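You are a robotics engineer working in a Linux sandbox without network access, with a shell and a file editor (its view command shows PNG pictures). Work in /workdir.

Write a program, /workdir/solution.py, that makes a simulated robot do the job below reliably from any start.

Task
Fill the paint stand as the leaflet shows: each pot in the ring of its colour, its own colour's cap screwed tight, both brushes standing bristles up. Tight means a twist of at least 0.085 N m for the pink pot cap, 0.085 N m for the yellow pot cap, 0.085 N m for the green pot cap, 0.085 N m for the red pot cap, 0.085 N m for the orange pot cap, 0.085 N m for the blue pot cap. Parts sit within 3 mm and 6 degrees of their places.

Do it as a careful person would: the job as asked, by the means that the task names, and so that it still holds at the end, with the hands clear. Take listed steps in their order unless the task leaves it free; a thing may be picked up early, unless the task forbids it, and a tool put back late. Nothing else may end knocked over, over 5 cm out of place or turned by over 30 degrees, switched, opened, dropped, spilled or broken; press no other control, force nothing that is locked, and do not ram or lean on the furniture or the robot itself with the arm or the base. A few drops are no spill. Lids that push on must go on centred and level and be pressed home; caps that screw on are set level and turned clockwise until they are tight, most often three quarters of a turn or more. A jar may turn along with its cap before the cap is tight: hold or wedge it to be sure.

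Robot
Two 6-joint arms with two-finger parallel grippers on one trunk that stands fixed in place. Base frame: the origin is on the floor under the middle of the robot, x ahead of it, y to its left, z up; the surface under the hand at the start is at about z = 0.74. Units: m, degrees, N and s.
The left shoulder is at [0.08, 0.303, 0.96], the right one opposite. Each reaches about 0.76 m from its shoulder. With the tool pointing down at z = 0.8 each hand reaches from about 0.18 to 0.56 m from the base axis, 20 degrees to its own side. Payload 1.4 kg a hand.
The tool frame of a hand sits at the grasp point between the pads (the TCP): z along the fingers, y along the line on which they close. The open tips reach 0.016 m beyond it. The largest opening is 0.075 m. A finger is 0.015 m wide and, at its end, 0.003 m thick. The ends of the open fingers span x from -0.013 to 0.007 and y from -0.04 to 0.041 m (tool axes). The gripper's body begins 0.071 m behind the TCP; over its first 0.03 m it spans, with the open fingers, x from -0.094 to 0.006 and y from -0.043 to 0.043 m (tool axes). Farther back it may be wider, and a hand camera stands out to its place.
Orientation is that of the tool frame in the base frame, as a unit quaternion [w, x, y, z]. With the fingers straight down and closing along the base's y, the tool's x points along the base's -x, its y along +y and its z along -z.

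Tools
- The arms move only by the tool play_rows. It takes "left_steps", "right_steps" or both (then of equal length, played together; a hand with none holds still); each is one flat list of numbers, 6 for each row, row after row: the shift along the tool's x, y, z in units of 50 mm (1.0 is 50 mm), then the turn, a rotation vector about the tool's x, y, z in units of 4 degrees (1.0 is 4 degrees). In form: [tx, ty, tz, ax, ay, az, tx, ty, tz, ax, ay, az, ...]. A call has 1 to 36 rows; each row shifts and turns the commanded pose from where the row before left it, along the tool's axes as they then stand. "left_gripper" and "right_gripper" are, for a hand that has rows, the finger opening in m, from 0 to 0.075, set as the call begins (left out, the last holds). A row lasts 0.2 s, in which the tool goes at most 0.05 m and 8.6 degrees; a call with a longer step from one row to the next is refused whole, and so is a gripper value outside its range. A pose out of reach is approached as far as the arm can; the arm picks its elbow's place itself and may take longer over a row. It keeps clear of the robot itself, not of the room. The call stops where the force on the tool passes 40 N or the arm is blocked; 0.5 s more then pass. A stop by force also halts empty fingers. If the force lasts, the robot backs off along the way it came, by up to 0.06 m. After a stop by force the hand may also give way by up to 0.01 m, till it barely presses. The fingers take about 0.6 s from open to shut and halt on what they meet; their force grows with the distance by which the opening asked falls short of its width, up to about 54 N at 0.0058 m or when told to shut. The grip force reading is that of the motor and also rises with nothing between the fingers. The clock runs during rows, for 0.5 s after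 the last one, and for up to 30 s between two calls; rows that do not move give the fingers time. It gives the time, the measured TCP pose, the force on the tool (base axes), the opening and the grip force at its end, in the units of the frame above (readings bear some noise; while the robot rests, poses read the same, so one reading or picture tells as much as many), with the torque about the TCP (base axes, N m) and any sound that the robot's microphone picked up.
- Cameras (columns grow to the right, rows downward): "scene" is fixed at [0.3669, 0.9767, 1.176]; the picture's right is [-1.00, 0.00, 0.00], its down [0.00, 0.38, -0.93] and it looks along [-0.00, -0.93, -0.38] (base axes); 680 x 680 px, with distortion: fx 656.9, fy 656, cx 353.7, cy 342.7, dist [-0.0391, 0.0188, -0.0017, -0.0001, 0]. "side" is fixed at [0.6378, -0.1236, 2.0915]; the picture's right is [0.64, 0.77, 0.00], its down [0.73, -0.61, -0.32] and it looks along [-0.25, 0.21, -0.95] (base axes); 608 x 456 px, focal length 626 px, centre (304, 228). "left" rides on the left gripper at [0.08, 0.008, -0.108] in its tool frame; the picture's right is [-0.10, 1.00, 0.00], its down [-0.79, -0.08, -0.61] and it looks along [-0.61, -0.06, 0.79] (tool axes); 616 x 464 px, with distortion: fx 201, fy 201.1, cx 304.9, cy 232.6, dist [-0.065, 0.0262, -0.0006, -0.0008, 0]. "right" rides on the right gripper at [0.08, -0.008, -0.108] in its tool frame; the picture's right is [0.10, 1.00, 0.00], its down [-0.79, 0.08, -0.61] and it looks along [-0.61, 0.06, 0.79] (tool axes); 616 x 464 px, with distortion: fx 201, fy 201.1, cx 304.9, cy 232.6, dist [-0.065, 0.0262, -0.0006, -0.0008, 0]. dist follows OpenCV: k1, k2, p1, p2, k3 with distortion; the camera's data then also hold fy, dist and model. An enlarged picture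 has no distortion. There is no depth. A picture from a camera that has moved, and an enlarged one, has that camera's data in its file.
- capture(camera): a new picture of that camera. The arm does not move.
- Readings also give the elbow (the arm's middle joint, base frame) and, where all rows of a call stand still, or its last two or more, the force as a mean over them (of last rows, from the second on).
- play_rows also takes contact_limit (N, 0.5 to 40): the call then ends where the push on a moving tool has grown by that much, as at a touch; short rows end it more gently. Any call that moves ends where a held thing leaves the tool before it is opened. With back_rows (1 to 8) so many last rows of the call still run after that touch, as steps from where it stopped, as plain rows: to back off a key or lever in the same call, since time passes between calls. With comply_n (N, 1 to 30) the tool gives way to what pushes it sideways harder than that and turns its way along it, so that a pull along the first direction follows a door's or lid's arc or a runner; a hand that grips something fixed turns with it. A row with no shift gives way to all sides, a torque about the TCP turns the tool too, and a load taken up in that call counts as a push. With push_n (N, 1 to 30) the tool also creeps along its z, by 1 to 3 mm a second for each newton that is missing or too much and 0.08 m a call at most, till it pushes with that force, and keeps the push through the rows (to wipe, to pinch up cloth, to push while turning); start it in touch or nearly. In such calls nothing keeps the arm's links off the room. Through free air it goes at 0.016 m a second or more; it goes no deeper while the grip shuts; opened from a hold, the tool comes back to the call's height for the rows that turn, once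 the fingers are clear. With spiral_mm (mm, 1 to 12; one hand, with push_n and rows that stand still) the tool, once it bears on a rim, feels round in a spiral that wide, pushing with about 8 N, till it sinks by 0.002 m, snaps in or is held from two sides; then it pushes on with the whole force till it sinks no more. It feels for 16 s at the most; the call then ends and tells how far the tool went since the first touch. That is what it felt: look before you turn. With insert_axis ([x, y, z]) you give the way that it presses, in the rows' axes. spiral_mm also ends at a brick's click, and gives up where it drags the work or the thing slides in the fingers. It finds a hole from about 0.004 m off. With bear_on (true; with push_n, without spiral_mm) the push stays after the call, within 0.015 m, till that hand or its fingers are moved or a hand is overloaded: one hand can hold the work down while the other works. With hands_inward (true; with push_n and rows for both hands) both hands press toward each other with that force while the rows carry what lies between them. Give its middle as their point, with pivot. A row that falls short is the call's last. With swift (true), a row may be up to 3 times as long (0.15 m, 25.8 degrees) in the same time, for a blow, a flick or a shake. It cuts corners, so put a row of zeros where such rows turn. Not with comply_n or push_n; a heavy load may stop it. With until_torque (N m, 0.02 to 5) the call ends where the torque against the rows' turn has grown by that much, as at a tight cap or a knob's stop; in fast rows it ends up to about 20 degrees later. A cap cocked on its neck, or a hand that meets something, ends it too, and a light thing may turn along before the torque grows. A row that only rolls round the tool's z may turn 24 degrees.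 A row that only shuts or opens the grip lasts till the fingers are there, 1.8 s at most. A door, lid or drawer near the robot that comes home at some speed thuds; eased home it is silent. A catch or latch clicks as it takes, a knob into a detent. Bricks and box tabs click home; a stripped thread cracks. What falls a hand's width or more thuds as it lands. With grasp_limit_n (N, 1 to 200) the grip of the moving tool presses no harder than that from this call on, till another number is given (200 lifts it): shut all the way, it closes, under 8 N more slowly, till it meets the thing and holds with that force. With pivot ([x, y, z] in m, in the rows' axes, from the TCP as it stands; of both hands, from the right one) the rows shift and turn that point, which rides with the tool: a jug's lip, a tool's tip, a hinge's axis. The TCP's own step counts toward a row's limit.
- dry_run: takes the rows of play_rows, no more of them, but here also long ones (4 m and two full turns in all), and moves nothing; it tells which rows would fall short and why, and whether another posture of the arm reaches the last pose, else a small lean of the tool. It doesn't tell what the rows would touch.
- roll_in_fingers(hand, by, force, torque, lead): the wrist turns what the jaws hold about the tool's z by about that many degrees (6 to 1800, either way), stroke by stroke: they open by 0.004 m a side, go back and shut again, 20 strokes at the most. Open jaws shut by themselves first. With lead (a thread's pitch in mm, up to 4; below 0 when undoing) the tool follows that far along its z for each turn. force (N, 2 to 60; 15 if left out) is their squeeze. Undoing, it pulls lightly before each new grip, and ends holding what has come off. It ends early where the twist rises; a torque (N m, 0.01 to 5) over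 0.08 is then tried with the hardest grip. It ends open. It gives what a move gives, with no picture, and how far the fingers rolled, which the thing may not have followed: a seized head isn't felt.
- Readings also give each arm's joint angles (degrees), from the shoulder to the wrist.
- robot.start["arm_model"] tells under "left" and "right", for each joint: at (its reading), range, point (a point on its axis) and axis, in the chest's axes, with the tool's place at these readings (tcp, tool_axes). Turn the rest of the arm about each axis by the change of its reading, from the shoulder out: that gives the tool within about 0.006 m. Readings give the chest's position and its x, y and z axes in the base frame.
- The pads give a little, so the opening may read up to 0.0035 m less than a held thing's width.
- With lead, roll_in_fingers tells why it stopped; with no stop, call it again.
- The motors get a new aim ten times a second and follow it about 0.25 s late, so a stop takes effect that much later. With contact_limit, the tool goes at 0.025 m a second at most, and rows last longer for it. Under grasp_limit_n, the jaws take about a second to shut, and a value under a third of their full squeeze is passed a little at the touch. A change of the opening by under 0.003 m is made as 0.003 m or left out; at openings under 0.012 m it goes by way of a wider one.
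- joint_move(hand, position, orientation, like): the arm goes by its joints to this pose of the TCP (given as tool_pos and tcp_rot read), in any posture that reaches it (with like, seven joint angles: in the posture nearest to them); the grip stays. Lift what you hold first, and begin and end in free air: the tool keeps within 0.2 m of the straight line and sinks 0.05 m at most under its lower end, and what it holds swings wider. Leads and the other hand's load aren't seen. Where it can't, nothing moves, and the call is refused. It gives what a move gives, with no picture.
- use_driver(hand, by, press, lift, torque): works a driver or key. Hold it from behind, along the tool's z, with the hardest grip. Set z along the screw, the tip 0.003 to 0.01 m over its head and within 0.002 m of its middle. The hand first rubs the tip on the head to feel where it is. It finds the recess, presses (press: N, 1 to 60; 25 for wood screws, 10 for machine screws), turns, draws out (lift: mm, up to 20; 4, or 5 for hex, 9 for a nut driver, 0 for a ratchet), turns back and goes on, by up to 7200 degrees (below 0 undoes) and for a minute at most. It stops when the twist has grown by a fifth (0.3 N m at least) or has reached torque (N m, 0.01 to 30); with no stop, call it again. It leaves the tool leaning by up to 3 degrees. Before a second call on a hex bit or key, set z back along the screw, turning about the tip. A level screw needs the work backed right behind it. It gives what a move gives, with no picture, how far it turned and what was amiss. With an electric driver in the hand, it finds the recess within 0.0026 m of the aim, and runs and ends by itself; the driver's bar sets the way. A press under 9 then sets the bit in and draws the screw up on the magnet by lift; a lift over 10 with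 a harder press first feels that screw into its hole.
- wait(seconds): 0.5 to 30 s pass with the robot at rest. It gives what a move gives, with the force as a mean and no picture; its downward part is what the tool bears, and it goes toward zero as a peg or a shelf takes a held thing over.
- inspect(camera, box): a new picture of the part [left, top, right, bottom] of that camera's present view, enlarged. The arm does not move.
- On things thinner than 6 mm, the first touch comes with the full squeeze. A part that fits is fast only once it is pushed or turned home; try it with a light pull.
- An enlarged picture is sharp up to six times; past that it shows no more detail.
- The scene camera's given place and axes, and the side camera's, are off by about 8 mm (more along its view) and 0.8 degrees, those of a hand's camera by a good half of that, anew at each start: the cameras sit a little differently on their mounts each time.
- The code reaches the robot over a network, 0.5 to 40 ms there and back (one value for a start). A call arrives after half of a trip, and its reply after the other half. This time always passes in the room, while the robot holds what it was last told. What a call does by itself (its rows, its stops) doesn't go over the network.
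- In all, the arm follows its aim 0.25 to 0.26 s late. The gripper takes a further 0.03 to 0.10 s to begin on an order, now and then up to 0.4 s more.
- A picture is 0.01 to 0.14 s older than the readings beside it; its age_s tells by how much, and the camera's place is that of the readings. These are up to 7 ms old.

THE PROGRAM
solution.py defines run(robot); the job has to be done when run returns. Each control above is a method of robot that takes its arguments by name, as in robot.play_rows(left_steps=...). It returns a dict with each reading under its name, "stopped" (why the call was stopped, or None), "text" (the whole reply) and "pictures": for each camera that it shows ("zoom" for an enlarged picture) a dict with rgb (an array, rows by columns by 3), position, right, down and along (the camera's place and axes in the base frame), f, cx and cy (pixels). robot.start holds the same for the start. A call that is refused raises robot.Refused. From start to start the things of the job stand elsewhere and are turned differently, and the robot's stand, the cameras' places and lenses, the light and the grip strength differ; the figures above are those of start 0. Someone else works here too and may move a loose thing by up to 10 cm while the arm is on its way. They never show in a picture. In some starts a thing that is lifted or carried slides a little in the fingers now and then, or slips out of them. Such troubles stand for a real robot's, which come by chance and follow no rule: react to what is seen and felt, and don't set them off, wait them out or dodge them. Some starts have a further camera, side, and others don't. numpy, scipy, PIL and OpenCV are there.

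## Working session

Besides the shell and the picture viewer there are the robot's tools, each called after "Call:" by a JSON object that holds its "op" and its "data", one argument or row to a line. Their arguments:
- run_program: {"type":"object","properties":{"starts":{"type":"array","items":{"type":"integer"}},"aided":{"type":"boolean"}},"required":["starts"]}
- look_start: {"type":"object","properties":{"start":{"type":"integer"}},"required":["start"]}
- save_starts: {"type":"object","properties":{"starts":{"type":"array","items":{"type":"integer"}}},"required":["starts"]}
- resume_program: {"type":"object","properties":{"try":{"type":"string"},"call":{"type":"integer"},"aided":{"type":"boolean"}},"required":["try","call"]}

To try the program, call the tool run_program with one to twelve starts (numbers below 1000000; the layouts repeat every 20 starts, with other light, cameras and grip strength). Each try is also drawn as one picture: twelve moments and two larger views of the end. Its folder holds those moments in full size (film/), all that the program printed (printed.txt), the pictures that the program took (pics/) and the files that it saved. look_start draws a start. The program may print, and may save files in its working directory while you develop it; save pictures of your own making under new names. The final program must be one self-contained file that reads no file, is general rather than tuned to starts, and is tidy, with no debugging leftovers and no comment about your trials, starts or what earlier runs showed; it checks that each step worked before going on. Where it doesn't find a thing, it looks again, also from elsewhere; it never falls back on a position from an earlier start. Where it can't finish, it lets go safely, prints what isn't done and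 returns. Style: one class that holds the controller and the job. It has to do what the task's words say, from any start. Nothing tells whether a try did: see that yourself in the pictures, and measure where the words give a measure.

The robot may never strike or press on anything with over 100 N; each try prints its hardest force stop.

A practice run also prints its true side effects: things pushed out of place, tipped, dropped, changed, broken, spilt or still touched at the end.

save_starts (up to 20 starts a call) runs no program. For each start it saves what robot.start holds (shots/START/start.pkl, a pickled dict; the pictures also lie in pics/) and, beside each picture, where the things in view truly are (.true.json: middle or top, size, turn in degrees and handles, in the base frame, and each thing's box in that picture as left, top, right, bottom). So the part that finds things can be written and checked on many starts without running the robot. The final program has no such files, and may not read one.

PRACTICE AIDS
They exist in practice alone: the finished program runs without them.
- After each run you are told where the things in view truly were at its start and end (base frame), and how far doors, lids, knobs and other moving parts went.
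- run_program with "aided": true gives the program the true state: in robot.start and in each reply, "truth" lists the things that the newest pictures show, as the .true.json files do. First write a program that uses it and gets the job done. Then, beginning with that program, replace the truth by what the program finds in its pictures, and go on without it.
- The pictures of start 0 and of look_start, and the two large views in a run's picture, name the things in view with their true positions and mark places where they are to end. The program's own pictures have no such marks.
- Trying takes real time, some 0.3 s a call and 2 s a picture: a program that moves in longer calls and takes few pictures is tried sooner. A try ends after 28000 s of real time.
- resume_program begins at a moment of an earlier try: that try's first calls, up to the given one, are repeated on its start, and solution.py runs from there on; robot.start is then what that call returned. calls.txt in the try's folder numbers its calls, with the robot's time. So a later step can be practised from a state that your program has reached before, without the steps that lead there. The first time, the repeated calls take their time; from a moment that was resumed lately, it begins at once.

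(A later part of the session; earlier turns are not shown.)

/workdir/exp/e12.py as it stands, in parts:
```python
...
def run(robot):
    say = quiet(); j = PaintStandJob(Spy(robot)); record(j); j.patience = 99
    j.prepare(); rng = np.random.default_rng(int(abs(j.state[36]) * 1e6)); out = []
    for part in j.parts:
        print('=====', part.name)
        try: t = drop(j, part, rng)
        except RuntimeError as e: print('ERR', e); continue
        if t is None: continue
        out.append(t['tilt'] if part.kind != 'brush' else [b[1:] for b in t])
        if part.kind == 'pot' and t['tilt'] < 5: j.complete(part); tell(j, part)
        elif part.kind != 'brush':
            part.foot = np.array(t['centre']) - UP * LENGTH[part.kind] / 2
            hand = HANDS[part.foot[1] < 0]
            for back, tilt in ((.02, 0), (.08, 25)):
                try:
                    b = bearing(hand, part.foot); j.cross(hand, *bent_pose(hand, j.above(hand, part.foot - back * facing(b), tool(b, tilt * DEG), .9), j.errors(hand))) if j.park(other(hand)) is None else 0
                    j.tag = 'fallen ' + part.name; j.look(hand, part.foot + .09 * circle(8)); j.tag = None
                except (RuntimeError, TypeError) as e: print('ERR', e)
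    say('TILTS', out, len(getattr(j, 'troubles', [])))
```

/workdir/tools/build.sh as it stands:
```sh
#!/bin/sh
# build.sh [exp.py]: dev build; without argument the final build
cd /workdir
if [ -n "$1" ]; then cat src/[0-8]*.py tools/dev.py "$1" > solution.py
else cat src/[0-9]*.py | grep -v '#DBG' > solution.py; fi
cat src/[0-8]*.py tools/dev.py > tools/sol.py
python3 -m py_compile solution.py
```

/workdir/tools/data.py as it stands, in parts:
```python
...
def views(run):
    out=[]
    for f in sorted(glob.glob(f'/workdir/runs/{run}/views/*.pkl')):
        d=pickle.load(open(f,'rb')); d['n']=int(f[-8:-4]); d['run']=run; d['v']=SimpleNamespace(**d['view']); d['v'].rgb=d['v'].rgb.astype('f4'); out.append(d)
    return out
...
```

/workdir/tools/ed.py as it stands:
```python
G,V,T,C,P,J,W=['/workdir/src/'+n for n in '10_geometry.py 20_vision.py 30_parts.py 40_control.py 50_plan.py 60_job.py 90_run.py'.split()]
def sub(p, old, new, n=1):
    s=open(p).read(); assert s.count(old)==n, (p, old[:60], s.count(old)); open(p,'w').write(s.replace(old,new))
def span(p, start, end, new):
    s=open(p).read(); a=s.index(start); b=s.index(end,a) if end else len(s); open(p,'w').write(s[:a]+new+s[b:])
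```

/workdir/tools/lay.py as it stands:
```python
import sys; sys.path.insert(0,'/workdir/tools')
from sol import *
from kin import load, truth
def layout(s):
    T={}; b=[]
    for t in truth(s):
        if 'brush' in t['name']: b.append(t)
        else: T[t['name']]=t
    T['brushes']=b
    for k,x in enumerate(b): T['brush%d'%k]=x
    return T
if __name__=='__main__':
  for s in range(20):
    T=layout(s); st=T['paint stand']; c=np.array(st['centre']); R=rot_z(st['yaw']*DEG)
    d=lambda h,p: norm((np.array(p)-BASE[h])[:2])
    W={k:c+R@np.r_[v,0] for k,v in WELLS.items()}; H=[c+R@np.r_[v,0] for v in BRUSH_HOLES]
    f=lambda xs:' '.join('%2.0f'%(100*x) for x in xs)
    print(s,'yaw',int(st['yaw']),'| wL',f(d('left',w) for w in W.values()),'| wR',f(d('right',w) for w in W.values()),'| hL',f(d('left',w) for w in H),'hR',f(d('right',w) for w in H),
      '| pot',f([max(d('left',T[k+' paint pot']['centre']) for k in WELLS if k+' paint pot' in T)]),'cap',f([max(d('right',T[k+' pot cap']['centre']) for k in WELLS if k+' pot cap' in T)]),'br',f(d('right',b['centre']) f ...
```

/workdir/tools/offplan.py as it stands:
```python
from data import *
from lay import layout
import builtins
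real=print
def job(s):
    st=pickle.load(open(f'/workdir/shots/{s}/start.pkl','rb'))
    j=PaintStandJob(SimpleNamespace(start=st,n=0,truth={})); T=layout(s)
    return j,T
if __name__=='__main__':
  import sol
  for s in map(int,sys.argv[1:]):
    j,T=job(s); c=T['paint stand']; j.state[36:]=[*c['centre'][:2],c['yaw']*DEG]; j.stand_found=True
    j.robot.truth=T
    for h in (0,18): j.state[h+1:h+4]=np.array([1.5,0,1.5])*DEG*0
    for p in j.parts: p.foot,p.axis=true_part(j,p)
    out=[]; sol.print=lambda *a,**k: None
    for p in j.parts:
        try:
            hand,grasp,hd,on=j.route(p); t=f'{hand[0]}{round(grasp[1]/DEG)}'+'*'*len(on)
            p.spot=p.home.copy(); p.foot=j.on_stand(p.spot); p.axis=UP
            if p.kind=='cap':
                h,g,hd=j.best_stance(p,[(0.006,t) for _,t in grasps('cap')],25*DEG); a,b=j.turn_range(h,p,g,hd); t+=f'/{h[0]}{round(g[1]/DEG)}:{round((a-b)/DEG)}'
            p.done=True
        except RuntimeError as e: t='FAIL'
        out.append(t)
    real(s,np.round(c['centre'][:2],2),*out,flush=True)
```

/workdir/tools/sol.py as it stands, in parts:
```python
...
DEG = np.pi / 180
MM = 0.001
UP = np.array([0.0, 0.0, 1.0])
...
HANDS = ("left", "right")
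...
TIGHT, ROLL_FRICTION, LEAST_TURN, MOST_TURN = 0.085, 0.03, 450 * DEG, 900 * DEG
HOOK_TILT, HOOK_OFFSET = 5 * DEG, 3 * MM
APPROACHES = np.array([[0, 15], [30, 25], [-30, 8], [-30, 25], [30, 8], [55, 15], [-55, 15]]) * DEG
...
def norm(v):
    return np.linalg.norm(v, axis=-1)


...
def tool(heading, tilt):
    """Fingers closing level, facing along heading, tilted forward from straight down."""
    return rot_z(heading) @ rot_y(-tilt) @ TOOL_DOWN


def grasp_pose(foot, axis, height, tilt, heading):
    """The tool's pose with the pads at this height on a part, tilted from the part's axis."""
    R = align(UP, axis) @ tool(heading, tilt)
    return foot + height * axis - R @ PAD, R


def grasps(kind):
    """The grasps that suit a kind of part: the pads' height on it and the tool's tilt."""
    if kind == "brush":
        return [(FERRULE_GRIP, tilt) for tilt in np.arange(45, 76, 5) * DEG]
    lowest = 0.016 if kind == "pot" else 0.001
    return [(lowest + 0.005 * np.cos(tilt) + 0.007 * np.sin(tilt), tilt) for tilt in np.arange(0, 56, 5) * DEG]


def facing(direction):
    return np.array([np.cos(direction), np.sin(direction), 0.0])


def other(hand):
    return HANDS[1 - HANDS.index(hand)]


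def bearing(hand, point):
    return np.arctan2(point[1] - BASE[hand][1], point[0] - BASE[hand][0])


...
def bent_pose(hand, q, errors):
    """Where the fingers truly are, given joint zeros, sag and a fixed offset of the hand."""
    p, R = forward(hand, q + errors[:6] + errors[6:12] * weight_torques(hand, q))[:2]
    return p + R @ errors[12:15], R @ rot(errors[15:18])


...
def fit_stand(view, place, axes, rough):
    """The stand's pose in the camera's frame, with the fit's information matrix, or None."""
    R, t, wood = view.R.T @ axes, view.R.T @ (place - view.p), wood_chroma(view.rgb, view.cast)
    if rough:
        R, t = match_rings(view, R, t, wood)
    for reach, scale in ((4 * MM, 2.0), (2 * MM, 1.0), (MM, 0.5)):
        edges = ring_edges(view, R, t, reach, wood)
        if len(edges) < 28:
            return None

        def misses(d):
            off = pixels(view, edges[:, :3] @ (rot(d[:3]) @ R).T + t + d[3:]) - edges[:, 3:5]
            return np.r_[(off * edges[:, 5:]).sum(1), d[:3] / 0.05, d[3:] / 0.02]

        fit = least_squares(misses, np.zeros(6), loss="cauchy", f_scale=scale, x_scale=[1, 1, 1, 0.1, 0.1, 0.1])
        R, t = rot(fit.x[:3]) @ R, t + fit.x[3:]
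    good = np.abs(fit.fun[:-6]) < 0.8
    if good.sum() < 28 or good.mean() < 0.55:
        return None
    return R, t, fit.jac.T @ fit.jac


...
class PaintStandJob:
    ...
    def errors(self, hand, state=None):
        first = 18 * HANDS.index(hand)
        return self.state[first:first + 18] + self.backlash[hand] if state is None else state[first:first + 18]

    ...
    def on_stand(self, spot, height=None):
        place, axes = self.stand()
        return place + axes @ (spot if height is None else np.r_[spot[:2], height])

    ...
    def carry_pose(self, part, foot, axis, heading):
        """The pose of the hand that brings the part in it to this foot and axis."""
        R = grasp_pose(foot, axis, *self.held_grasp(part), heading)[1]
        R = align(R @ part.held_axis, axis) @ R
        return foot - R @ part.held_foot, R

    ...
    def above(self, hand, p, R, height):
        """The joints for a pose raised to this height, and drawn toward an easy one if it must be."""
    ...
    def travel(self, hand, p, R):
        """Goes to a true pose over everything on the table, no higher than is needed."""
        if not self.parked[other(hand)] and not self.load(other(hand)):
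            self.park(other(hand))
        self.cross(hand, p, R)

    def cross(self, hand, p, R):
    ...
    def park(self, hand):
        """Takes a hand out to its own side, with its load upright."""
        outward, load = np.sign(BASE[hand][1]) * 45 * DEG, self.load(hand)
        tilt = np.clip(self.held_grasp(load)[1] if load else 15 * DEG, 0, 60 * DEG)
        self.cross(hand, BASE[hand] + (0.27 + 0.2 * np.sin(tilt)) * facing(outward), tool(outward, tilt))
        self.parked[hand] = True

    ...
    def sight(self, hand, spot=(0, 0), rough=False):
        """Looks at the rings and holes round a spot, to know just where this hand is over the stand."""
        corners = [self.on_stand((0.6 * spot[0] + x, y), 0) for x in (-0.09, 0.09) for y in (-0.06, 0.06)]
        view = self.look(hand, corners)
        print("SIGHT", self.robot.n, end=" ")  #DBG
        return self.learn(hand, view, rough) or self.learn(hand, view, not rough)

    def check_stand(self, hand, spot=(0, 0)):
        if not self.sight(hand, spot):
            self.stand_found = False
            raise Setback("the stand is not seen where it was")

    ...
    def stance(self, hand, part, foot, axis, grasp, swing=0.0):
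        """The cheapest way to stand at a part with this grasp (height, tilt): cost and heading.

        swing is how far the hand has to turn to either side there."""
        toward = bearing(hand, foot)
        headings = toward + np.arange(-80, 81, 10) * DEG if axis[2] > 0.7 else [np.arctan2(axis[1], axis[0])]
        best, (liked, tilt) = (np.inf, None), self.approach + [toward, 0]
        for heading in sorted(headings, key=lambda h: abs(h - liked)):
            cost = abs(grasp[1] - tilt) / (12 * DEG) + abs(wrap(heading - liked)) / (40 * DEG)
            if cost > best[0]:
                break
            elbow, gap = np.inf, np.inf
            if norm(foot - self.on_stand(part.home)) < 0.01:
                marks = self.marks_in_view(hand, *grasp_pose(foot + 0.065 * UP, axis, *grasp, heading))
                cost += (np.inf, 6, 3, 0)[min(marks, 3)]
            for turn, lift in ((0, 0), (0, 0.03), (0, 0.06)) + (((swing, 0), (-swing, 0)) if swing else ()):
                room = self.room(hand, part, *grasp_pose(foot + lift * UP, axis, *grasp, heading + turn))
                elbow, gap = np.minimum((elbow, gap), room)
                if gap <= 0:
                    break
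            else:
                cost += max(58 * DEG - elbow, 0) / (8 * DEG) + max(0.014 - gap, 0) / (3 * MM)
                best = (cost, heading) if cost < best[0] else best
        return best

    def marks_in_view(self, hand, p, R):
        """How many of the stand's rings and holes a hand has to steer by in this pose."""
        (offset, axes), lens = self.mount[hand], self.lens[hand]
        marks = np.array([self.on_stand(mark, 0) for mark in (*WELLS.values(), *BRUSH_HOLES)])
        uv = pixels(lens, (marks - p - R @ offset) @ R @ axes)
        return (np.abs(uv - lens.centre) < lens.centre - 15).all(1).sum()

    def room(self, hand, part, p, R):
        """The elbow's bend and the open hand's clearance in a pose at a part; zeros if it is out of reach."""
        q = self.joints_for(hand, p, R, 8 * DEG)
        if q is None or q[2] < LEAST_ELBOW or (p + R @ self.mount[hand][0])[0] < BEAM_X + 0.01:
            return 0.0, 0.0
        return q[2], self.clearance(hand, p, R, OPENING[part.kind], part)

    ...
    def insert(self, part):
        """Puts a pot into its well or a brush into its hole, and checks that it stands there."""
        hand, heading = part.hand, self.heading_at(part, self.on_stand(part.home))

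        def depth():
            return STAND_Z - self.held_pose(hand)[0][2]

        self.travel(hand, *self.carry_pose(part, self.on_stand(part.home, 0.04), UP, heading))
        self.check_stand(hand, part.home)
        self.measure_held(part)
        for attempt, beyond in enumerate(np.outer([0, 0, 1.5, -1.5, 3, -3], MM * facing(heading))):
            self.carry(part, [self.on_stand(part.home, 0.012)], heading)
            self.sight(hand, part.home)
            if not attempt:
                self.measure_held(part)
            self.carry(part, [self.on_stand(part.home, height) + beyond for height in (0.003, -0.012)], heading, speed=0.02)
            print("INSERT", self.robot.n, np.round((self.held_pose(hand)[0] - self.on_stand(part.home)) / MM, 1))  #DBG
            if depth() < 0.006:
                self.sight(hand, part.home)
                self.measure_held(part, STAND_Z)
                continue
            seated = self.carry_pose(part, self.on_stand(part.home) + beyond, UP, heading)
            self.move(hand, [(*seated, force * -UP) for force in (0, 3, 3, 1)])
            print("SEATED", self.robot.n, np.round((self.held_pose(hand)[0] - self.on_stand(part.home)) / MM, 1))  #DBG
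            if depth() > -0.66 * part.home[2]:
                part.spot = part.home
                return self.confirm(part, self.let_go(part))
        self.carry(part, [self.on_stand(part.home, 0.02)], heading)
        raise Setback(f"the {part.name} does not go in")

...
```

```bash
cd /workdir/tools && cat > t23.py <<'E'
from offplan import *
for s in (9,1,5,10,13):
  j,T=job(s); c=T['paint stand']; j.state[36:]=[*c['centre'][:2],c['yaw']*DEG]; j.stand_found=True
  for p in j.parts[:12]: p.spot=p.home.copy(); p.foot=j.on_stand(p.spot); p.done=True
  for b in j.parts[12:]:
    foot=j.on_stand(b.home)
    if foot[0]<.62: continue
    print(s,foot.round(3),c['yaw'])
    for hand in HANDS:
      for g in grasps('brush'):
        row=[]
        for hd in bearing(hand,foot)+np.arange(-80,81,10)*DEG:
          if min(j.room(hand,b,*grasp_pose(foot+l*UP,UP,*g,hd))[1] for l in (0,.03,.06))>0:
            row.append('%d:'%round(hd/DEG)+''.join(str(j.marks_in_view(hand,*grasp_pose(foot+l*UP,UP,*g,hd))) for l in (.065,.05,.04)))
        if row and g[1]<66*DEG: print('  ',hand,round(g[1]/DEG),*row)
E
python3 t23.py
```

```text
9 [0.7   0.018 0.747] -24.0
   left 60 -34:011 -24:011 -14:011
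   left 65 -44:012 -34:011 -24:011 -14:011 -4:011
   right 65 16:011 26:011 36:011
1 [0.666 0.033 0.747] -169.0
   left 50 -34:112 -24:111 -14:111
   left 55 -54:122 -44:112 -34:111 -24:111 -14:111 -4:111 6:111
   left 60 -54:012 -44:011 -34:011 -24:011 -14:011 -4:011 6:011
   left 65 -64:012 -54:012 -44:011 -34:011 -24:011 -14:011 -4:011 6:011 16:011
   right 60 9:011 19:011 29:012 39:022 49:122
   right 65 -1:011 9:011 19:011 29:011 39:012 49:022 59:122
5 [ 0.674 -0.165  0.747] 160.0
   right 45 -8:122 2:222 12:223 22:244 32:444
   right 50 -18:111 -8:112 2:222 12:222 22:224 32:344 42:444
   right 55 -28:111 -18:111 -8:112 2:122 12:222 22:222 32:334 42:344 52:456
   right 60 -38:011 -28:011 -18:011 -8:011 2:012 12:022 22:122 32:133 42:234 52:256 62:366
   right 65 -38:011 -28:011 -18:011 -8:011 2:012 12:022 22:122 32:123 42:234 52:234 62:366
10 [ 0.682 -0.013  0.747] 20.0
   left 60 -47:234 -37:133 -27:122 -17:122 -7:022
   left 65 -57:246 -47:234 -37:133 -27:122 -17:022 -7:012 3:011
   right 55 15:111 25:111 35:111
   right 60 5:011 15:011 25:011 35:011 45:011
   right 65 -5:011 5:011 15:011 25:011 35:011 45:011 55:011
13 [ 0.63  -0.128  0.747] -78.0
   left 65 -57:011 -47:011 -37:011 -27:011 -17:011
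   right 45 -23:122 -13:223 -3:333 7:444 17:555 27:778 37:788 47:888 57:888
   right 50 -33:112 -23:122 -13:122 -3:233 7:444 17:555 27:566 37:788 47:888 57:888 67:888
   right 55 -33:111 -23:112 -13:122 -3:133 7:333 17:444 27:556 37:778 47:788 57:888 67:888
   right 60 -33:011 -23:011 -13:012 -3:023 7:033 17:344 27:455 37:577 47:688 57:688 67:788
   right 65 -43:011 -33:011 -23:011 -13:011 -3:012 7:033 17:144 27:455 37:467 47:678 57:688 67:788 77:788
```

```bash
cd /workdir/tools && python3 - <<'E'
from ed import *
sub(P,'grasp_pose(foot + 0.065 * UP, axis, *grasp, heading))\n                cost += (np.inf, 6, 3, 0)','grasp_pose(foot + HOVER, axis, *grasp, heading))\n                cost += (np.inf, 4, 2, 0)')
sub(G,'HOOK_TILT, HOOK_OFFSET =','HOVER = 0.05 * UP\nHOOK_TILT, HOOK_OFFSET =')
sub(J,'''        self.travel(hand, *self.carry_pose(part, self.on_stand(part.home, 0.04), UP, heading))
        self.check_stand(hand, part.home)
''','''        p, R = self.carry_pose(part, self.on_stand(part.home) + HOVER, UP, heading)
        short = p - 0.13 * facing(heading) + 0.025 * UP
        if self.marks_in_view(hand, p, R) < 3 and self.room(hand, part, short, R)[1] > 0:
            self.travel(hand, short, R)
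            self.sight(hand, part.home)
        self.travel(hand, *self.carry_pose(part, self.on_stand(part.home) + HOVER, UP, heading))
        self.check_stand(hand, part.home)
''')
sub(V,'''    for reach, scale in ((4 * MM, 2.0), (2 * MM, 1.0), (MM, 0.5)):
''','''    for reach, scale in ((8 * MM, 4.0), (4 * MM, 2.0), (2 * MM, 1.0), (MM, 0.5))[not rough:]:
''')
E
cd /workdir && tools/build.sh exp/e12.py && cd tools && python3 offplan.py 9 1; cat > t24.py <<'E'
from data import *
# regression: rough stand fits on recorded views
bad=n=0
for run in ('043_start102','043_start103'):
    for d in views(run):
        if d['by']!='sight' or d['n']%3: continue
        a=fit_stand(d['v'],*d['stand'],False); b=fit_stand(d['v'],*d['stand'],True); n+=1
        if b is None or a is not None and norm(a[1]-b[1])>MM: bad+=1; print(run,d['n'],a is None,b is None,d['tag'])
print(n,bad)
E
python3 t24.py | tail
```

```text
9 [0.57 0.04] l45 l30 l25 l45 l30 l25 r15*/l45:70 r25*/l35:100 r20*/l20:100 r40/r45:80 r35/l35:100 r25/l20:100 r90* r95*
1 [0.54 0.04] l20 l30 l40 l15 l20 l30 r20/l20:100 r35/l30:100 r15*/l40:80 r25/l15:100 r15*/l20:100 l40/l35:100 r95* r95*
043_start102 228 False True green cap
043_start102 555 False True red cap
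043_start103 621 False True red cap
043_start103 699 True True purple brush
71 4
```

Call:
{"op": "run_program", "data": {
  "starts": [101,106,107,109,112,118],
  "aided": true
}}

```text
start 101: the program crashed; ended at 273 s after 214 calls; force stops 0; side effects: none; picture: runs/044_start101/film.png
truly, at the start (base frame, m): paint stand middle [0.54, 0.043, 0.757], turned -169.0 degrees; pink paint pot middle [0.61, 0.348, 0.763], turned -42.0 degrees; yellow paint pot middle [0.45, 0.353, 0.763], turned -142.0 degrees; green paint pot middle [0.522, 0.296, 0.763], turned -78.0 degrees; red paint pot middle [0.608, 0.258, 0.763], turned -17.0 degrees; orange paint pot middle [0.448, 0.263, 0.763], turned -117.0 degrees; blue paint pot middle [0.53, 0.35, 0.763], turned -92.0 degrees; chubby brush middle [0.531, -0.3, 0.762], turned -90.0 degrees; chubby brush middle [0.531, -0.346, 0.762], turned -90.0 degrees; pink pot cap middle [0.467, -0.251, 0.751], turned -130.0 degrees; yellow pot cap middle [0.619, -0.251, 0.751], turned -50.0 degrees; green pot cap middle [0.527, -0.197, 0.751], turned -110.0 degrees; red pot cap middle [0.451, -0.197, 0.751], turned -150.0 degrees; orange pot cap middle [0.543, -0.251, 0.751], turned -90.0 degrees; blue pot cap middle [0.603, -0.197, 0.751], turned -70.0 degrees; cap tray middle [0.535, -0.265, 0.75], turned -90.0 degrees
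truly, at the end (base frame, m): paint stand middle [0.54, 0.043, 0.757], turned -169.0 degrees; pink paint pot middle [0.608, 0.022, 0.779], turned -26.0 degrees; yellow paint pot middle [0.546, 0.009, 0.779], turned 166.0 degrees; green paint pot middle [0.483, -0.003, 0.779], turned -127.0 degrees; red paint pot middle [0.608, 0.258, 0.763], turned -17.0 degrees; orange paint pot middle [0.448, 0.263, 0.763], turned -117.0 degrees; blue paint pot middle [0.519, 0.235, 0.761], turned 178.0 degrees; chubby brush middle [0.531, -0.3, 0.762], turned -90.0 degrees; chubby brush middle [0.531, -0.346, 0.762], turned -90.0 degrees; pink pot cap middle [0.467, -0.251, 0.751], turned -130.0 degrees; yellow pot cap middle [0.619, -0.251, 0.751], turned -50.0 degrees; green pot cap middle [0.527, -0.197, 0.751], turned -110.0 degrees; red pot cap middle [0.451, -0.197, 0.751], turned -150.0 degrees; orange pot cap middle [0.543, -0.251, 0.751], turned -90.0 degrees; blue pot cap middle [0.603, -0.197, 0.751], turned -70.0 degrees; pot tray middle [0.529, 0.305, 0.747], turned -92.0 degrees

start 106: the program crashed; ended at 103 s after 73 calls; force stops 0; side effects: none; picture: runs/044_start106/film.png
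truly, at the start (base frame, m): paint stand middle [0.47, 0.099, 0.757], turned 12.0 degrees; pink paint pot middle [0.486, 0.436, 0.763], turned -33.0 degrees; yellow paint pot middle [0.327, 0.417, 0.763], turned -133.0 degrees; green paint pot middle [0.417, 0.337, 0.763], turned -58.0 degrees; red paint pot middle [0.496, 0.347, 0.763], turned -8.0 degrees; orange paint pot middle [0.337, 0.328, 0.763], turned -108.0 degrees; blue paint pot middle [0.406, 0.427, 0.763], turned -83.0 degrees; chubby brush middle [0.413, -0.25, 0.762], turned -92.0 degrees; chubby brush middle [0.411, -0.296, 0.762], turned -92.0 degrees; pink pot cap middle [0.35, -0.199, 0.751], turned -132.0 degrees; yellow pot cap middle [0.502, -0.204, 0.751], turned -52.0 degrees; green pot cap middle [0.412, -0.147, 0.751], turned -112.0 degrees; red pot cap middle [0.336, -0.145, 0.751], turned -152.0 degrees; orange pot cap middle [0.426, -0.202, 0.751], turned -92.0 degrees; blue pot cap middle [0.488, -0.15, 0.751], turned -72.0 degrees; pot tray middle [0.411, 0.382, 0.747], turned -83.0 degrees
truly, at the end (base frame, m): paint stand middle [0.47, 0.099, 0.757], turned 12.0 degrees; pink paint pot middle [0.486, 0.436, 0.763], turned -33.0 degrees; yellow paint pot middle [0.327, 0.417, 0.763], turned -133.0 degrees; green paint pot middle [0.477, 0.242, 0.756], turned 7.0 degrees; red paint pot middle [0.496, 0.347, 0.763], turned -8.0 degrees; orange paint pot middle [0.337, 0.328, 0.763], turned -108.0 degrees; blue paint pot middle [0.406, 0.427, 0.763], turned -83.0 degrees; chubby brush middle [0.413, -0.25, 0.762], turned -92.0 degrees; chubby brush middle [0.411, -0.296, 0.762], turned -92.0 degrees; pink pot cap middle [0.35, -0.199, 0.751], turned -132.0 degrees; yellow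 pot cap middle [0.502, -0.204, 0.751], turned -52.0 degrees; green pot cap middle [0.412, -0.147, 0.751], turned -112.0 degrees; red pot cap middle [0.336, -0.145, 0.751], turned -152.0 degrees; orange pot cap middle [0.426, -0.202, 0.751], turned -92.0 degrees; blue pot cap middle [0.488, -0.15, 0.751], turned -72.0 degrees; pot tray middle [0.411, 0.382, 0.747], turned -83.0 degrees

start 107: the program crashed; ended at 118 s after 84 calls; force stops 0; side effects: none; picture: runs/044_start107/film.png
truly, at the start (base frame, m): paint stand middle [0.451, -0.024, 0.757], turned -21.0 degrees; pink paint pot middle [0.512, 0.343, 0.763], turned -36.0 degrees; yellow paint pot middle [0.353, 0.331, 0.763], turned -136.0 degrees; green paint pot middle [0.454, 0.236, 0.763], turned -65.0 degrees; red paint pot middle [0.519, 0.254, 0.763], turned -11.0 degrees; orange paint pot middle [0.359, 0.241, 0.763], turned -111.0 degrees; blue paint pot middle [0.45, 0.323, 0.763], turned 121.0 degrees; chubby brush middle [0.438, -0.353, 0.762], turned -88.0 degrees; chubby brush middle [0.44, -0.399, 0.762], turned -88.0 degrees; pink pot cap middle [0.373, -0.306, 0.751], turned -128.0 degrees; yellow pot cap middle [0.525, -0.302, 0.751], turned -48.0 degrees; green pot cap middle [0.431, -0.251, 0.751], turned -108.0 degrees; red pot cap middle [0.355, -0.253, 0.751], turned -148.0 degrees; orange pot cap middle [0.449, -0.304, 0.751], turned -88.0 degrees; blue pot cap middle [0.507, -0.248, 0.751], turned -68.0 degrees; cap tray middle [0.441, -0.318, 0.75], turned -88.0 degrees
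truly, at the end (base frame, m): paint stand middle [0.451, -0.024, 0.757], turned -21.0 degrees; pink paint pot middle [0.512, 0.343, 0.763], turned -36.0 degrees; yellow paint pot middle [0.353, 0.331, 0.763], turned -136.0 degrees; green paint pot middle [0.529, -0.017, 0.784], turned -103.0 degrees; red paint pot middle [0.519, 0.254, 0.763], turned -11.0 degrees; orange paint pot middle [0.359, 0.241, 0.763], turned -111.0 degrees; blue paint pot middle [0.45, 0.323, 0.763], turned 121.0 degrees; chubby brush middle [0.438, -0.353, 0.762], turned -88.0 degrees; chubby brush middle [0.44, -0.399, 0.762], turned -88.0 degrees; pink pot cap middle [0.373, -0.306, 0.751], turned -128.0 degrees; yellow pot cap middle [0.525, -0.302, 0.751], turned -48.0 degrees; green pot cap middle [0.431, -0.251, 0.751], turned -108.0 degrees; red pot cap middle [0.355, -0.253, 0.751], turned -148.0 degrees; orange pot cap middle [0.449, -0.304, 0.751], turned -88.0 degrees; blue pot cap middle [0.507, -0.248, 0.751], turned -68.0 degrees; paint set leaflet middle [0.789, -0.062, 0.873], turned -84.0 degrees

start 109: the program crashed; ended at 102 s after 76 calls; force stops 0; side effects: none; picture: runs/044_start109/film.png
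truly, at the start (base frame, m): paint stand middle [0.575, 0.037, 0.757], turned -24.0 degrees; pink paint pot middle [0.606, 0.385, 0.763], turned -32.0 degrees; yellow paint pot middle [0.448, 0.362, 0.763], turned -132.0 degrees; green paint pot middle [0.533, 0.274, 0.763], turned -15.0 degrees; red paint pot middle [0.619, 0.295, 0.763], turned -7.0 degrees; orange paint pot middle [0.46, 0.273, 0.763], turned -107.0 degrees; blue paint pot middle [0.526, 0.338, 0.763], turned 112.0 degrees; chubby brush middle [0.53, -0.295, 0.762], turned -88.0 degrees; chubby brush middle [0.532, -0.341, 0.762], turned -88.0 degrees; pink pot cap middle [0.464, -0.249, 0.751], turned -128.0 degrees; yellow pot cap middle [0.616, -0.242, 0.751], turned -48.0 degrees; green pot cap middle [0.521, -0.192, 0.751], turned -108.0 degrees; red pot cap middle [0.445, -0.196, 0.751], turned -148.0 degrees; orange pot cap middle [0.54, -0.246, 0.751], turned -88.0 degrees; blue pot cap middle [0.597, -0.189, 0.751], turned -68.0 degrees; pot tray middle [0.533, 0.329, 0.747], turned -82.0 degrees
truly, at the end (base frame, m): paint stand middle [0.575, 0.037, 0.757], turned -24.0 degrees; pink paint pot middle [0.606, 0.385, 0.763], turned -32.0 degrees; yellow paint pot middle [0.448, 0.362, 0.763], turned -132.0 degrees; green paint pot middle [0.566, 0.198, 0.756], turned -86.0 degrees; red paint pot middle [0.619, 0.295, 0.763], turned -7.0 degrees; orange paint pot middle [0.46, 0.273, 0.763], turned -107.0 degrees; blue paint pot middle [0.526, 0.338, 0.763], turned 112.0 degrees; chubby brush middle [0.53, -0.295, 0.762], turned -88.0 degrees; chubby brush middle [0.532, -0.341, 0.762], turned -88.0 degrees; pink pot cap middle [0.464, -0.249, 0.751], turned -128.0 degrees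; yellow pot cap middle [0.616, -0.242, 0.751], turned -48.0 degrees; green pot cap middle [0.521, -0.192, 0.751], turned -108.0 degrees; red pot cap middle [0.445, -0.196, 0.751], turned -148.0 degrees; orange pot cap middle [0.54, -0.246, 0.751], turned -88.0 degrees; blue pot cap middle [0.597, -0.189, 0.751], turned -68.0 degrees; pot tray middle [0.533, 0.329, 0.747], turned -82.0 degrees

start 112: the program crashed; ended at 170 s after 122 calls; force stops 0; side effects: none; picture: runs/044_start112/film.png
truly, at the start (base frame, m): paint stand middle [0.389, 0.067, 0.757], turned 17.0 degrees; pink paint pot middle [0.452, 0.406, 0.763], turned -36.0 degrees; yellow paint pot middle [0.293, 0.395, 0.763], turned -136.0 degrees; green paint pot middle [0.392, 0.307, 0.763], turned -25.0 degrees; red paint pot middle [0.459, 0.317, 0.763], turned -11.0 degrees; orange paint pot middle [0.299, 0.305, 0.763], turned -111.0 degrees; blue paint pot middle [0.358, 0.373, 0.763], turned -100.0 degrees; chubby brush middle [0.373, -0.294, 0.762], turned -97.0 degrees; chubby brush middle [0.367, -0.34, 0.762], turned -97.0 degrees; pink pot cap middle [0.315, -0.237, 0.751], turned -137.0 degrees; yellow pot cap middle [0.466, -0.256, 0.751], turned -57.0 degrees; green pot cap middle [0.382, -0.191, 0.751], turned -117.0 degrees; red pot cap middle [0.306, -0.182, 0.751], turned -157.0 degrees; orange pot cap middle [0.391, -0.247, 0.751], turned -97.0 degrees; blue pot cap middle [0.457, -0.201, 0.751], turned -77.0 degrees; pot tray middle [0.376, 0.356, 0.747], turned -86.0 degrees
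truly, at the end (base frame, m): paint stand middle [0.388, 0.067, 0.757], turned 17.0 degrees; pink paint pot middle [0.452, 0.406, 0.763], turned -36.0 degrees; yellow paint pot middle [0.346, 0.131, 0.79], turned 90.0 degrees; green paint pot middle [0.439, 0.119, 0.779], turned -54.0 degrees; red paint pot middle [0.459, 0.317, 0.763], turned -11.0 degrees; orange paint pot middle [0.299, 0.305, 0.763], turned -111.0 degrees; blue paint pot middle [0.358, 0.373, 0.763], turned -100.0 degrees; chubby brush middle [0.373, -0.294, 0.762], turned -97.0 degrees; chubby brush middle [0.367, -0.34, 0.762], turned -97.0 degrees; pink pot cap middle [0.315, -0.237, 0.751], turned -137.0 degrees; yellow pot cap middle [0.466, -0.256, 0.751], turned -57.0 degrees; green pot cap middle [0.382, -0.191, 0.751], turned -117.0 degrees; red pot cap middle [0.306, -0.182, 0.751], turned -157.0 degrees; orange pot cap middle [0.391, -0.247, 0.751], turned -97.0 degrees; blue pot cap middle [0.457, -0.201, 0.751], turned -77.0 degrees; pot tray middle [0.376, 0.356, 0.747], turned -86.0 degrees

start 118: the program crashed; ended at 260 s after 185 calls; force stops 0; side effects: none; picture: runs/044_start118/film.png
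truly, at the start (base frame, m): paint stand middle [0.509, -0.078, 0.757], turned -99.0 degrees; pink paint pot middle [0.561, 0.293, 0.763], turned -27.0 degrees; yellow paint pot middle [0.405, 0.258, 0.763], turned -127.0 degrees; green paint pot middle [0.514, 0.205, 0.763], turned 110.0 degrees; red paint pot middle [0.581, 0.205, 0.763], turned -2.0 degrees; orange paint pot middle [0.425, 0.17, 0.763], turned -102.0 degrees; blue paint pot middle [0.472, 0.278, 0.763], turned -6.0 degrees; chubby brush middle [0.472, -0.404, 0.762], turned -91.0 degrees; chubby brush middle [0.472, -0.45, 0.762], turned -91.0 degrees; pink pot cap middle [0.409, -0.354, 0.751], turned -131.0 degrees; yellow pot cap middle [0.561, -0.356, 0.751], turned -51.0 degrees; green pot cap middle [0.47, -0.301, 0.751], turned -111.0 degrees; red pot cap middle [0.394, -0.3, 0.751], turned -151.0 degrees; orange pot cap middle [0.485, -0.355, 0.751], turned -91.0 degrees; blue pot cap middle [0.546, -0.302, 0.751], turned -71.0 degrees; pot tray middle [0.493, 0.232, 0.747], turned -77.0 degrees
truly, at the end (base frame, m): paint stand middle [0.509, -0.078, 0.757], turned -99.0 degrees; pink paint pot middle [0.492, 0.216, 0.761], turned -138.0 degrees; yellow paint pot middle [0.542, -0.082, 0.779], turned -166.0 degrees; green paint pot middle [0.532, -0.145, 0.779], turned 68.0 degrees; red paint pot middle [0.581, 0.205, 0.763], turned -2.0 degrees; orange paint pot middle [0.425, 0.17, 0.763], turned -102.0 degrees; blue paint pot middle [0.472, 0.278, 0.763], turned -6.0 degrees; chubby brush middle [0.472, -0.404, 0.762], turned -91.0 degrees; chubby brush middle [0.472, -0.45, 0.762], turned -91.0 degrees; pink pot cap middle [0.409, -0.354, 0.751], turned -131.0 degrees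; yellow pot cap middle [0.561, -0.356, 0.751], turned -51.0 degrees; green pot cap middle [0.47, -0.301, 0.751], turned -111.0 degrees; red pot cap middle [0.394, -0.3, 0.751], turned -151.0 degrees; orange pot cap middle [0.485, -0.355, 0.751], turned -91.0 degrees; blue pot cap middle [0.546, -0.302, 0.751], turned -71.0 degrees; pot tray middle [0.493, 0.232, 0.747], turned -77.0 degrees
```

```bash
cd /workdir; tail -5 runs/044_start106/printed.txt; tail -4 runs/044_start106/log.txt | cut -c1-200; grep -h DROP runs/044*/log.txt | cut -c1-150
```

```text
  File "solution.py", line 1599, in run
    hand = HANDS[part.foot[1] < 0]
           ~~~~~^^^^^^^^^^^^^^^^^^
TypeError: tuple indices must be integers or slices, not numpy.bool
DROP 71 green pot [0.527 0.233 0.802] ([0.527, 0.238, 0.763], -93.0, 0) stand [-0.025 -0.196]
DROP 130 yellow pot [0.49  0.305 0.801] ([0.487, 0.308, 0.763], -151.0, 0) stand [-0.    -0.273]
DROP 172 pink pot [0.616 0.315 0.82 ] ([0.608, 0.312, 0.763], -47.0, 0) stand [-0.126 -0.261]
DROP 214 blue pot [0.518 0.198 0.801] ([0.519, 0.235, 0.761], 178.0, 90) stand [-0.011 -0.162]
DROP 73 green pot [0.467 0.295 0.806] ([0.477, 0.242, 0.756], 7.0, 90) stand [0.04  0.178]
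DROP 84 green pot [ 0.522 -0.026  0.81 ] ([0.529, -0.017, 0.784], -103.0, 50) stand [0.062 0.032]
DROP 76 green pot [0.593 0.193 0.806] ([0.566, 0.198, 0.756], -86.0, 90) stand [-0.05   0.157]
DROP 84 green pot [0.381 0.309 0.798] ([0.402, 0.301, 0.763], -27.0, 0) stand [0.077 0.227]
DROP 122 yellow pot [0.37  0.135 0.823] ([0.346, 0.131, 0.79], 90.0, 91) stand [0.014 0.064]
DROP 76 green pot [0.498 0.158 0.801] ([0.51, 0.151, 0.763], 104.0, 0) stand [-0.228 -0.033]
DROP 132 yellow pot [0.419 0.245 0.802] ([0.426, 0.24, 0.763], -133.0, 0) stand [-0.304 -0.123]
DROP 185 pink pot [0.564 0.227 0.822] ([0.492, 0.216, 0.761], -138.0, 90) stand [-0.306  0.023]
```

```bash
cd /workdir && sed -i 's/HANDS\[part.foot\[1\] < 0\]/HANDS[int(part.foot[1] < 0)]/; s/^        try: t = drop(j, part, rng)/        if part.kind == "cap" and not j.pot_of(part).done: j.pot_of(part).spot = j.pot_of(part).home\n        try: t = drop(j, part, rng)/' exp/e12.py && python3 - <<'E'
s=open('/workdir/exp/e12.py').read()
s=s.replace("""j.cross(hand, *bent_pose(hand, j.above(hand, part.foot - back * facing(b), tool(b, tilt * DEG), .9), j.errors(hand))) if j.park(other(hand)) is None else 0""","""j.travel(hand, *bent_pose(hand, j.above(hand, part.foot - back * facing(b), tool(b, tilt * DEG), .87 + back / 2), j.errors(hand)))""")
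s=s.replace("except RuntimeError as e: print('ERR', e); continue","except Exception as e: print('ERR', repr(e)); continue").replace("except (RuntimeError, TypeError) as e","except Exception as e")
open('/workdir/exp/e12.py','w').write(s)
E
tools/build.sh exp/e12.py
```

```text
(no output)
```

Call:
{"op": "run_program", "data": {
  "starts": [121,126,127,134,139],
  "aided": true
}}

```text
start 121: the program ran to its end; ended at 570 s after 430 calls; force stops 0; side effects: none; picture: runs/045_start121/film.png
truly, at the start (base frame, m): paint stand middle [0.54, 0.043, 0.757], turned -169.0 degrees; pink paint pot middle [0.61, 0.348, 0.763], turned -42.0 degrees; yellow paint pot middle [0.45, 0.353, 0.763], turned -142.0 degrees; green paint pot middle [0.522, 0.297, 0.763], turned -78.0 degrees; red paint pot middle [0.607, 0.258, 0.763], turned -17.0 degrees; orange paint pot middle [0.448, 0.263, 0.763], turned -117.0 degrees; blue paint pot middle [0.53, 0.35, 0.763], turned -92.0 degrees; chubby brush middle [0.531, -0.3, 0.762], turned -90.0 degrees; chubby brush middle [0.531, -0.346, 0.762], turned -90.0 degrees; pink pot cap middle [0.467, -0.251, 0.751], turned -130.0 degrees; yellow pot cap middle [0.619, -0.251, 0.751], turned -50.0 degrees; green pot cap middle [0.527, -0.197, 0.751], turned -110.0 degrees; red pot cap middle [0.451, -0.197, 0.751], turned -150.0 degrees; orange pot cap middle [0.543, -0.251, 0.751], turned -90.0 degrees; blue pot cap middle [0.603, -0.197, 0.751], turned -70.0 degrees; cap tray middle [0.535, -0.265, 0.75], turned -90.0 degrees
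truly, at the end (base frame, m): 
TILTS [0, 0, 0, 0, 0, 53, 180, 24, 0, 0, 180, [(-61.0, 67), (-90.0, 90)]] 7

start 126: the program ran to its end; ended at 529 s after 381 calls; force stops 0; side effects: none; picture: runs/045_start126/film.png
truly, at the start (base frame, m): paint stand middle [0.47, 0.099, 0.757], turned 12.0 degrees; pink paint pot middle [0.485, 0.436, 0.763], turned -33.0 degrees; yellow paint pot middle [0.326, 0.418, 0.763], turned -133.0 degrees; green paint pot middle [0.416, 0.338, 0.763], turned -58.0 degrees; red paint pot middle [0.496, 0.347, 0.763], turned -8.0 degrees; orange paint pot middle [0.337, 0.328, 0.763], turned -108.0 degrees; blue paint pot middle [0.406, 0.427, 0.763], turned -83.0 degrees; chubby brush middle [0.413, -0.25, 0.762], turned -92.0 degrees; chubby brush middle [0.411, -0.296, 0.762], turned -92.0 degrees; pink pot cap middle [0.35, -0.199, 0.751], turned -132.0 degrees; yellow pot cap middle [0.502, -0.204, 0.751], turned -52.0 degrees; green pot cap middle [0.412, -0.147, 0.751], turned -112.0 degrees; red pot cap middle [0.336, -0.145, 0.751], turned -152.0 degrees; orange pot cap middle [0.426, -0.201, 0.751], turned -92.0 degrees; blue pot cap middle [0.488, -0.149, 0.751], turned -72.0 degrees; cap tray middle [0.418, -0.215, 0.75], turned -92.0 degrees
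truly, at the end (base frame, m): paint stand middle [0.47, 0.099, 0.757], turned 12.0 degrees; pink paint pot middle [0.4, 0.12, 0.779], turned -80.0 degrees; yellow paint pot middle [0.462, 0.133, 0.779], turned 179.0 degrees; green paint pot middle [0.525, 0.146, 0.779], turned -84.0 degrees; red paint pot middle [0.418, 0.049, 0.784], turned -55.0 degrees; orange paint pot middle [0.444, 0.306, 0.761], turned -8.0 degrees; blue paint pot middle [0.542, 0.084, 0.784], turned -127.0 degrees; chubby brush middle [0.323, 0.142, 0.781], turned 153.0 degrees; chubby brush middle [0.44, -0.183, 0.758], turned -64.0 degrees; pink pot cap middle [0.412, 0.086, 0.78], turned 75.0 degrees; yellow pot cap middle [0.423, -0.086, 0.746], turned -48.0 degrees; green pot cap middle [0.504, 0.062, 0.78], turned -58.0 degrees; red pot cap middle [0.353, -0.12, 0.757], turned -151.0 degrees; orange pot cap middle [0.48, 0.004, 0.746], turned 173.0 degrees; blue pot cap middle [0.486, -0.146, 0.751], turned -72.0 degrees; pot tray middle [0.411, 0.383, 0.747], turned -83.0 degrees
TILTS [0, 0, 0, 49, 90, 42, 0, 180, 180, 0, 180, 23, [(-92.0, 90), (-64.0, 85)]] 1

start 127: the program ran to its end; ended at 561 s after 422 calls; force stops 0; side effects: none; picture: runs/045_start127/film.png
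truly, at the start (base frame, m): paint stand middle [0.451, -0.024, 0.757], turned -21.0 degrees; pink paint pot middle [0.512, 0.344, 0.763], turned -36.0 degrees; yellow paint pot middle [0.352, 0.331, 0.763], turned -136.0 degrees; green paint pot middle [0.454, 0.236, 0.763], turned -65.0 degrees; red paint pot middle [0.519, 0.254, 0.763], turned -11.0 degrees; orange paint pot middle [0.359, 0.242, 0.763], turned -111.0 degrees; blue paint pot middle [0.45, 0.323, 0.763], turned 121.0 degrees; chubby brush middle [0.438, -0.353, 0.762], turned -88.0 degrees; chubby brush middle [0.44, -0.399, 0.762], turned -88.0 degrees; pink pot cap middle [0.373, -0.306, 0.751], turned -128.0 degrees; yellow pot cap middle [0.525, -0.301, 0.751], turned -48.0 degrees; green pot cap middle [0.431, -0.25, 0.751], turned -108.0 degrees; red pot cap middle [0.355, -0.253, 0.751], turned -148.0 degrees; orange pot cap middle [0.449, -0.304, 0.751], turned -88.0 degrees; blue pot cap middle [0.507, -0.248, 0.751], turned -68.0 degrees; pot tray middle [0.436, 0.293, 0.747], turned -86.0 degrees
truly, at the end (base frame, m): paint stand middle [0.451, -0.024, 0.757], turned -21.0 degrees; pink paint pot middle [0.403, 0.031, 0.779], turned -81.0 degrees; yellow paint pot middle [0.467, 0.01, 0.784], turned 171.0 degrees; green paint pot middle [0.523, -0.015, 0.779], turned -94.0 degrees; red paint pot middle [0.379, -0.033, 0.779], turned -48.0 degrees; orange paint pot middle [0.384, 0.223, 0.761], turned -94.0 degrees; blue paint pot middle [0.498, -0.078, 0.779], turned 78.0 degrees; chubby brush middle [0.437, -0.309, 0.752], turned 91.0 degrees; chubby brush middle [0.382, 0.102, 0.747], turned 89.0 degrees; pink pot cap middle [0.415, 0.0, 0.78], turned -73.0 degrees; yellow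 pot cap middle [0.523, -0.284, 0.751], turned -41.0 degrees; green pot cap middle [0.449, -0.122, 0.756], turned 80.0 degrees; red pot cap middle [0.357, -0.254, 0.751], turned -148.0 degrees; orange pot cap middle [0.454, -0.278, 0.751], turned -83.0 degrees; blue pot cap middle [0.504, -0.11, 0.78], turned 2.0 degrees; cap tray middle [0.441, -0.318, 0.75], turned -88.0 degrees
TILTS [0, 30, 0, 0, 90, 0, 90, 0, 0, 0, 0, 0, [(-88.0, 90), (89.0, 90)]] 0

start 134: the program ran to its end; ended at 554 s after 436 calls; force stops 1, the hardest at 43 N; side effects: pot red is still touched; cap tray is still touched; picture: runs/045_start134/film.png
truly, at the start (base frame, m): paint stand middle [0.482, -0.021, 0.757], turned 97.0 degrees; pink paint pot middle [0.437, 0.357, 0.763], turned -25.0 degrees; yellow paint pot middle [0.282, 0.314, 0.763], turned -125.0 degrees; green paint pot middle [0.383, 0.249, 0.763], turned -50.0 degrees; red paint pot middle [0.461, 0.27, 0.763], turned 0.0 degrees; orange paint pot middle [0.306, 0.228, 0.763], turned -100.0 degrees; blue paint pot middle [0.386, 0.308, 0.763], turned 88.0 degrees; chubby brush middle [0.361, -0.356, 0.762], turned -86.0 degrees; chubby brush middle [0.365, -0.402, 0.762], turned -86.0 degrees; pink pot cap middle [0.294, -0.312, 0.751], turned -126.0 degrees; yellow pot cap middle [0.446, -0.301, 0.751], turned -46.0 degrees; green pot cap middle [0.35, -0.254, 0.751], turned -106.0 degrees; red pot cap middle [0.274, -0.259, 0.751], turned -146.0 degrees; orange pot cap middle [0.37, -0.307, 0.751], turned -86.0 degrees; blue pot cap middle [0.426, -0.249, 0.751], turned -66.0 degrees; pot tray middle [0.371, 0.292, 0.747], turned -75.0 degrees
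truly, at the end (base frame, m): paint stand middle [0.482, -0.021, 0.757], turned 97.0 degrees; pink paint pot middle [0.455, -0.088, 0.779], turned -147.0 degrees; yellow paint pot middle [0.447, -0.024, 0.779], turned 163.0 degrees; green paint pot middle [0.439, 0.039, 0.779], turned -70.0 degrees; red paint pot middle [0.402, 0.064, 0.909], turned -32.0 degrees; blue paint pot middle [0.507, 0.048, 0.779], turned 53.0 degrees; chubby brush middle [0.328, -0.357, 0.763], turned -76.0 degrees; chubby brush middle [0.331, -0.402, 0.762], turned -89.0 degrees; pink pot cap middle [0.453, -0.088, 0.8], turned -46.0 degrees; yellow pot cap middle [0.435, -0.247, 0.751], turned -33.0 degrees; green pot cap middle [0.473, 0.03, 0.78], turned -112.0 degrees; red pot cap middle [0.25, -0.25, 0.751], turned -150.0 degrees; orange pot cap middle [0.498, -0.139, 0.78], turned -50.0 degrees; blue pot cap middle [0.401, -0.249, 0.751], turned -69.0 degrees; cap tray middle [0.334, -0.319, 0.75], turned -89.0 degrees; green plug middle [0.477, -0.527, 0.746], turned -90.0 degrees
TILTS [0, 0, 0, 0, 90, 180, 0, 16, 0, 0, 0, [(-73.0, 99), (-90.0, 90)]] 10

start 139: the program ran to its end; ended at 507 s after 380 calls; force stops 0; side effects: none; picture: runs/045_start139/film.png
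truly, at the start (base frame, m): paint stand middle [0.432, 0.183, 0.757], turned -16.0 degrees; pink paint pot middle [0.515, 0.47, 0.763], turned -40.0 degrees; yellow paint pot middle [0.355, 0.47, 0.763], turned -140.0 degrees; green paint pot middle [0.419, 0.485, 0.763], turned -55.0 degrees; red paint pot middle [0.515, 0.38, 0.763], turned -15.0 degrees; orange paint pot middle [0.355, 0.38, 0.763], turned -115.0 degrees; blue paint pot middle [0.453, 0.431, 0.763], turned -88.0 degrees; chubby brush middle [0.433, -0.197, 0.762], turned -92.0 degrees; chubby brush middle [0.432, -0.243, 0.762], turned -92.0 degrees; pink pot cap middle [0.37, -0.147, 0.751], turned -132.0 degrees; yellow pot cap middle [0.522, -0.151, 0.751], turned -52.0 degrees; green pot cap middle [0.432, -0.094, 0.751], turned -112.0 degrees; red pot cap middle [0.356, -0.092, 0.751], turned -152.0 degrees; orange pot cap middle [0.446, -0.149, 0.751], turned -92.0 degrees; blue pot cap middle [0.508, -0.096, 0.751], turned -72.0 degrees; green plug middle [0.527, -0.377, 0.746], turned -90.0 degrees
truly, at the end (base frame, m): paint stand middle [0.432, 0.183, 0.757], turned -16.0 degrees; pink paint pot middle [0.464, 0.274, 0.756], turned 166.0 degrees; yellow paint pot middle [0.44, 0.216, 0.779], turned 176.0 degrees; green paint pot middle [0.551, 0.273, 0.756], turned -12.0 degrees; red paint pot middle [0.361, 0.168, 0.779], turned -50.0 degrees; orange paint pot middle [0.387, 0.393, 0.763], turned 111.0 degrees; blue paint pot middle [0.484, 0.133, 0.779], turned -128.0 degrees; chubby brush middle [0.497, -0.043, 0.747], turned -91.0 degrees; chubby brush middle [0.437, -0.111, 0.752], turned -95.0 degrees; pink pot cap middle [0.43, 0.125, 0.78], turned -91.0 degrees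; yellow pot cap middle [0.503, 0.197, 0.777], turned -26.0 degrees; green pot cap middle [0.537, 0.098, 0.78], turned -171.0 degrees; red pot cap middle [0.434, 0.064, 0.746], turned 36.0 degrees; orange pot cap middle [0.465, -0.091, 0.751], turned -86.0 degrees; blue pot cap middle [0.505, 0.04, 0.746], turned -35.0 degrees; cap tray middle [0.438, -0.163, 0.75], turned -92.0 degrees
TILTS [90, 0, 90, 0, 180, 0, 180, 95, 0, 0, 0, 180, [(-85.0, 95), (-95.0, 90)]] 0
```

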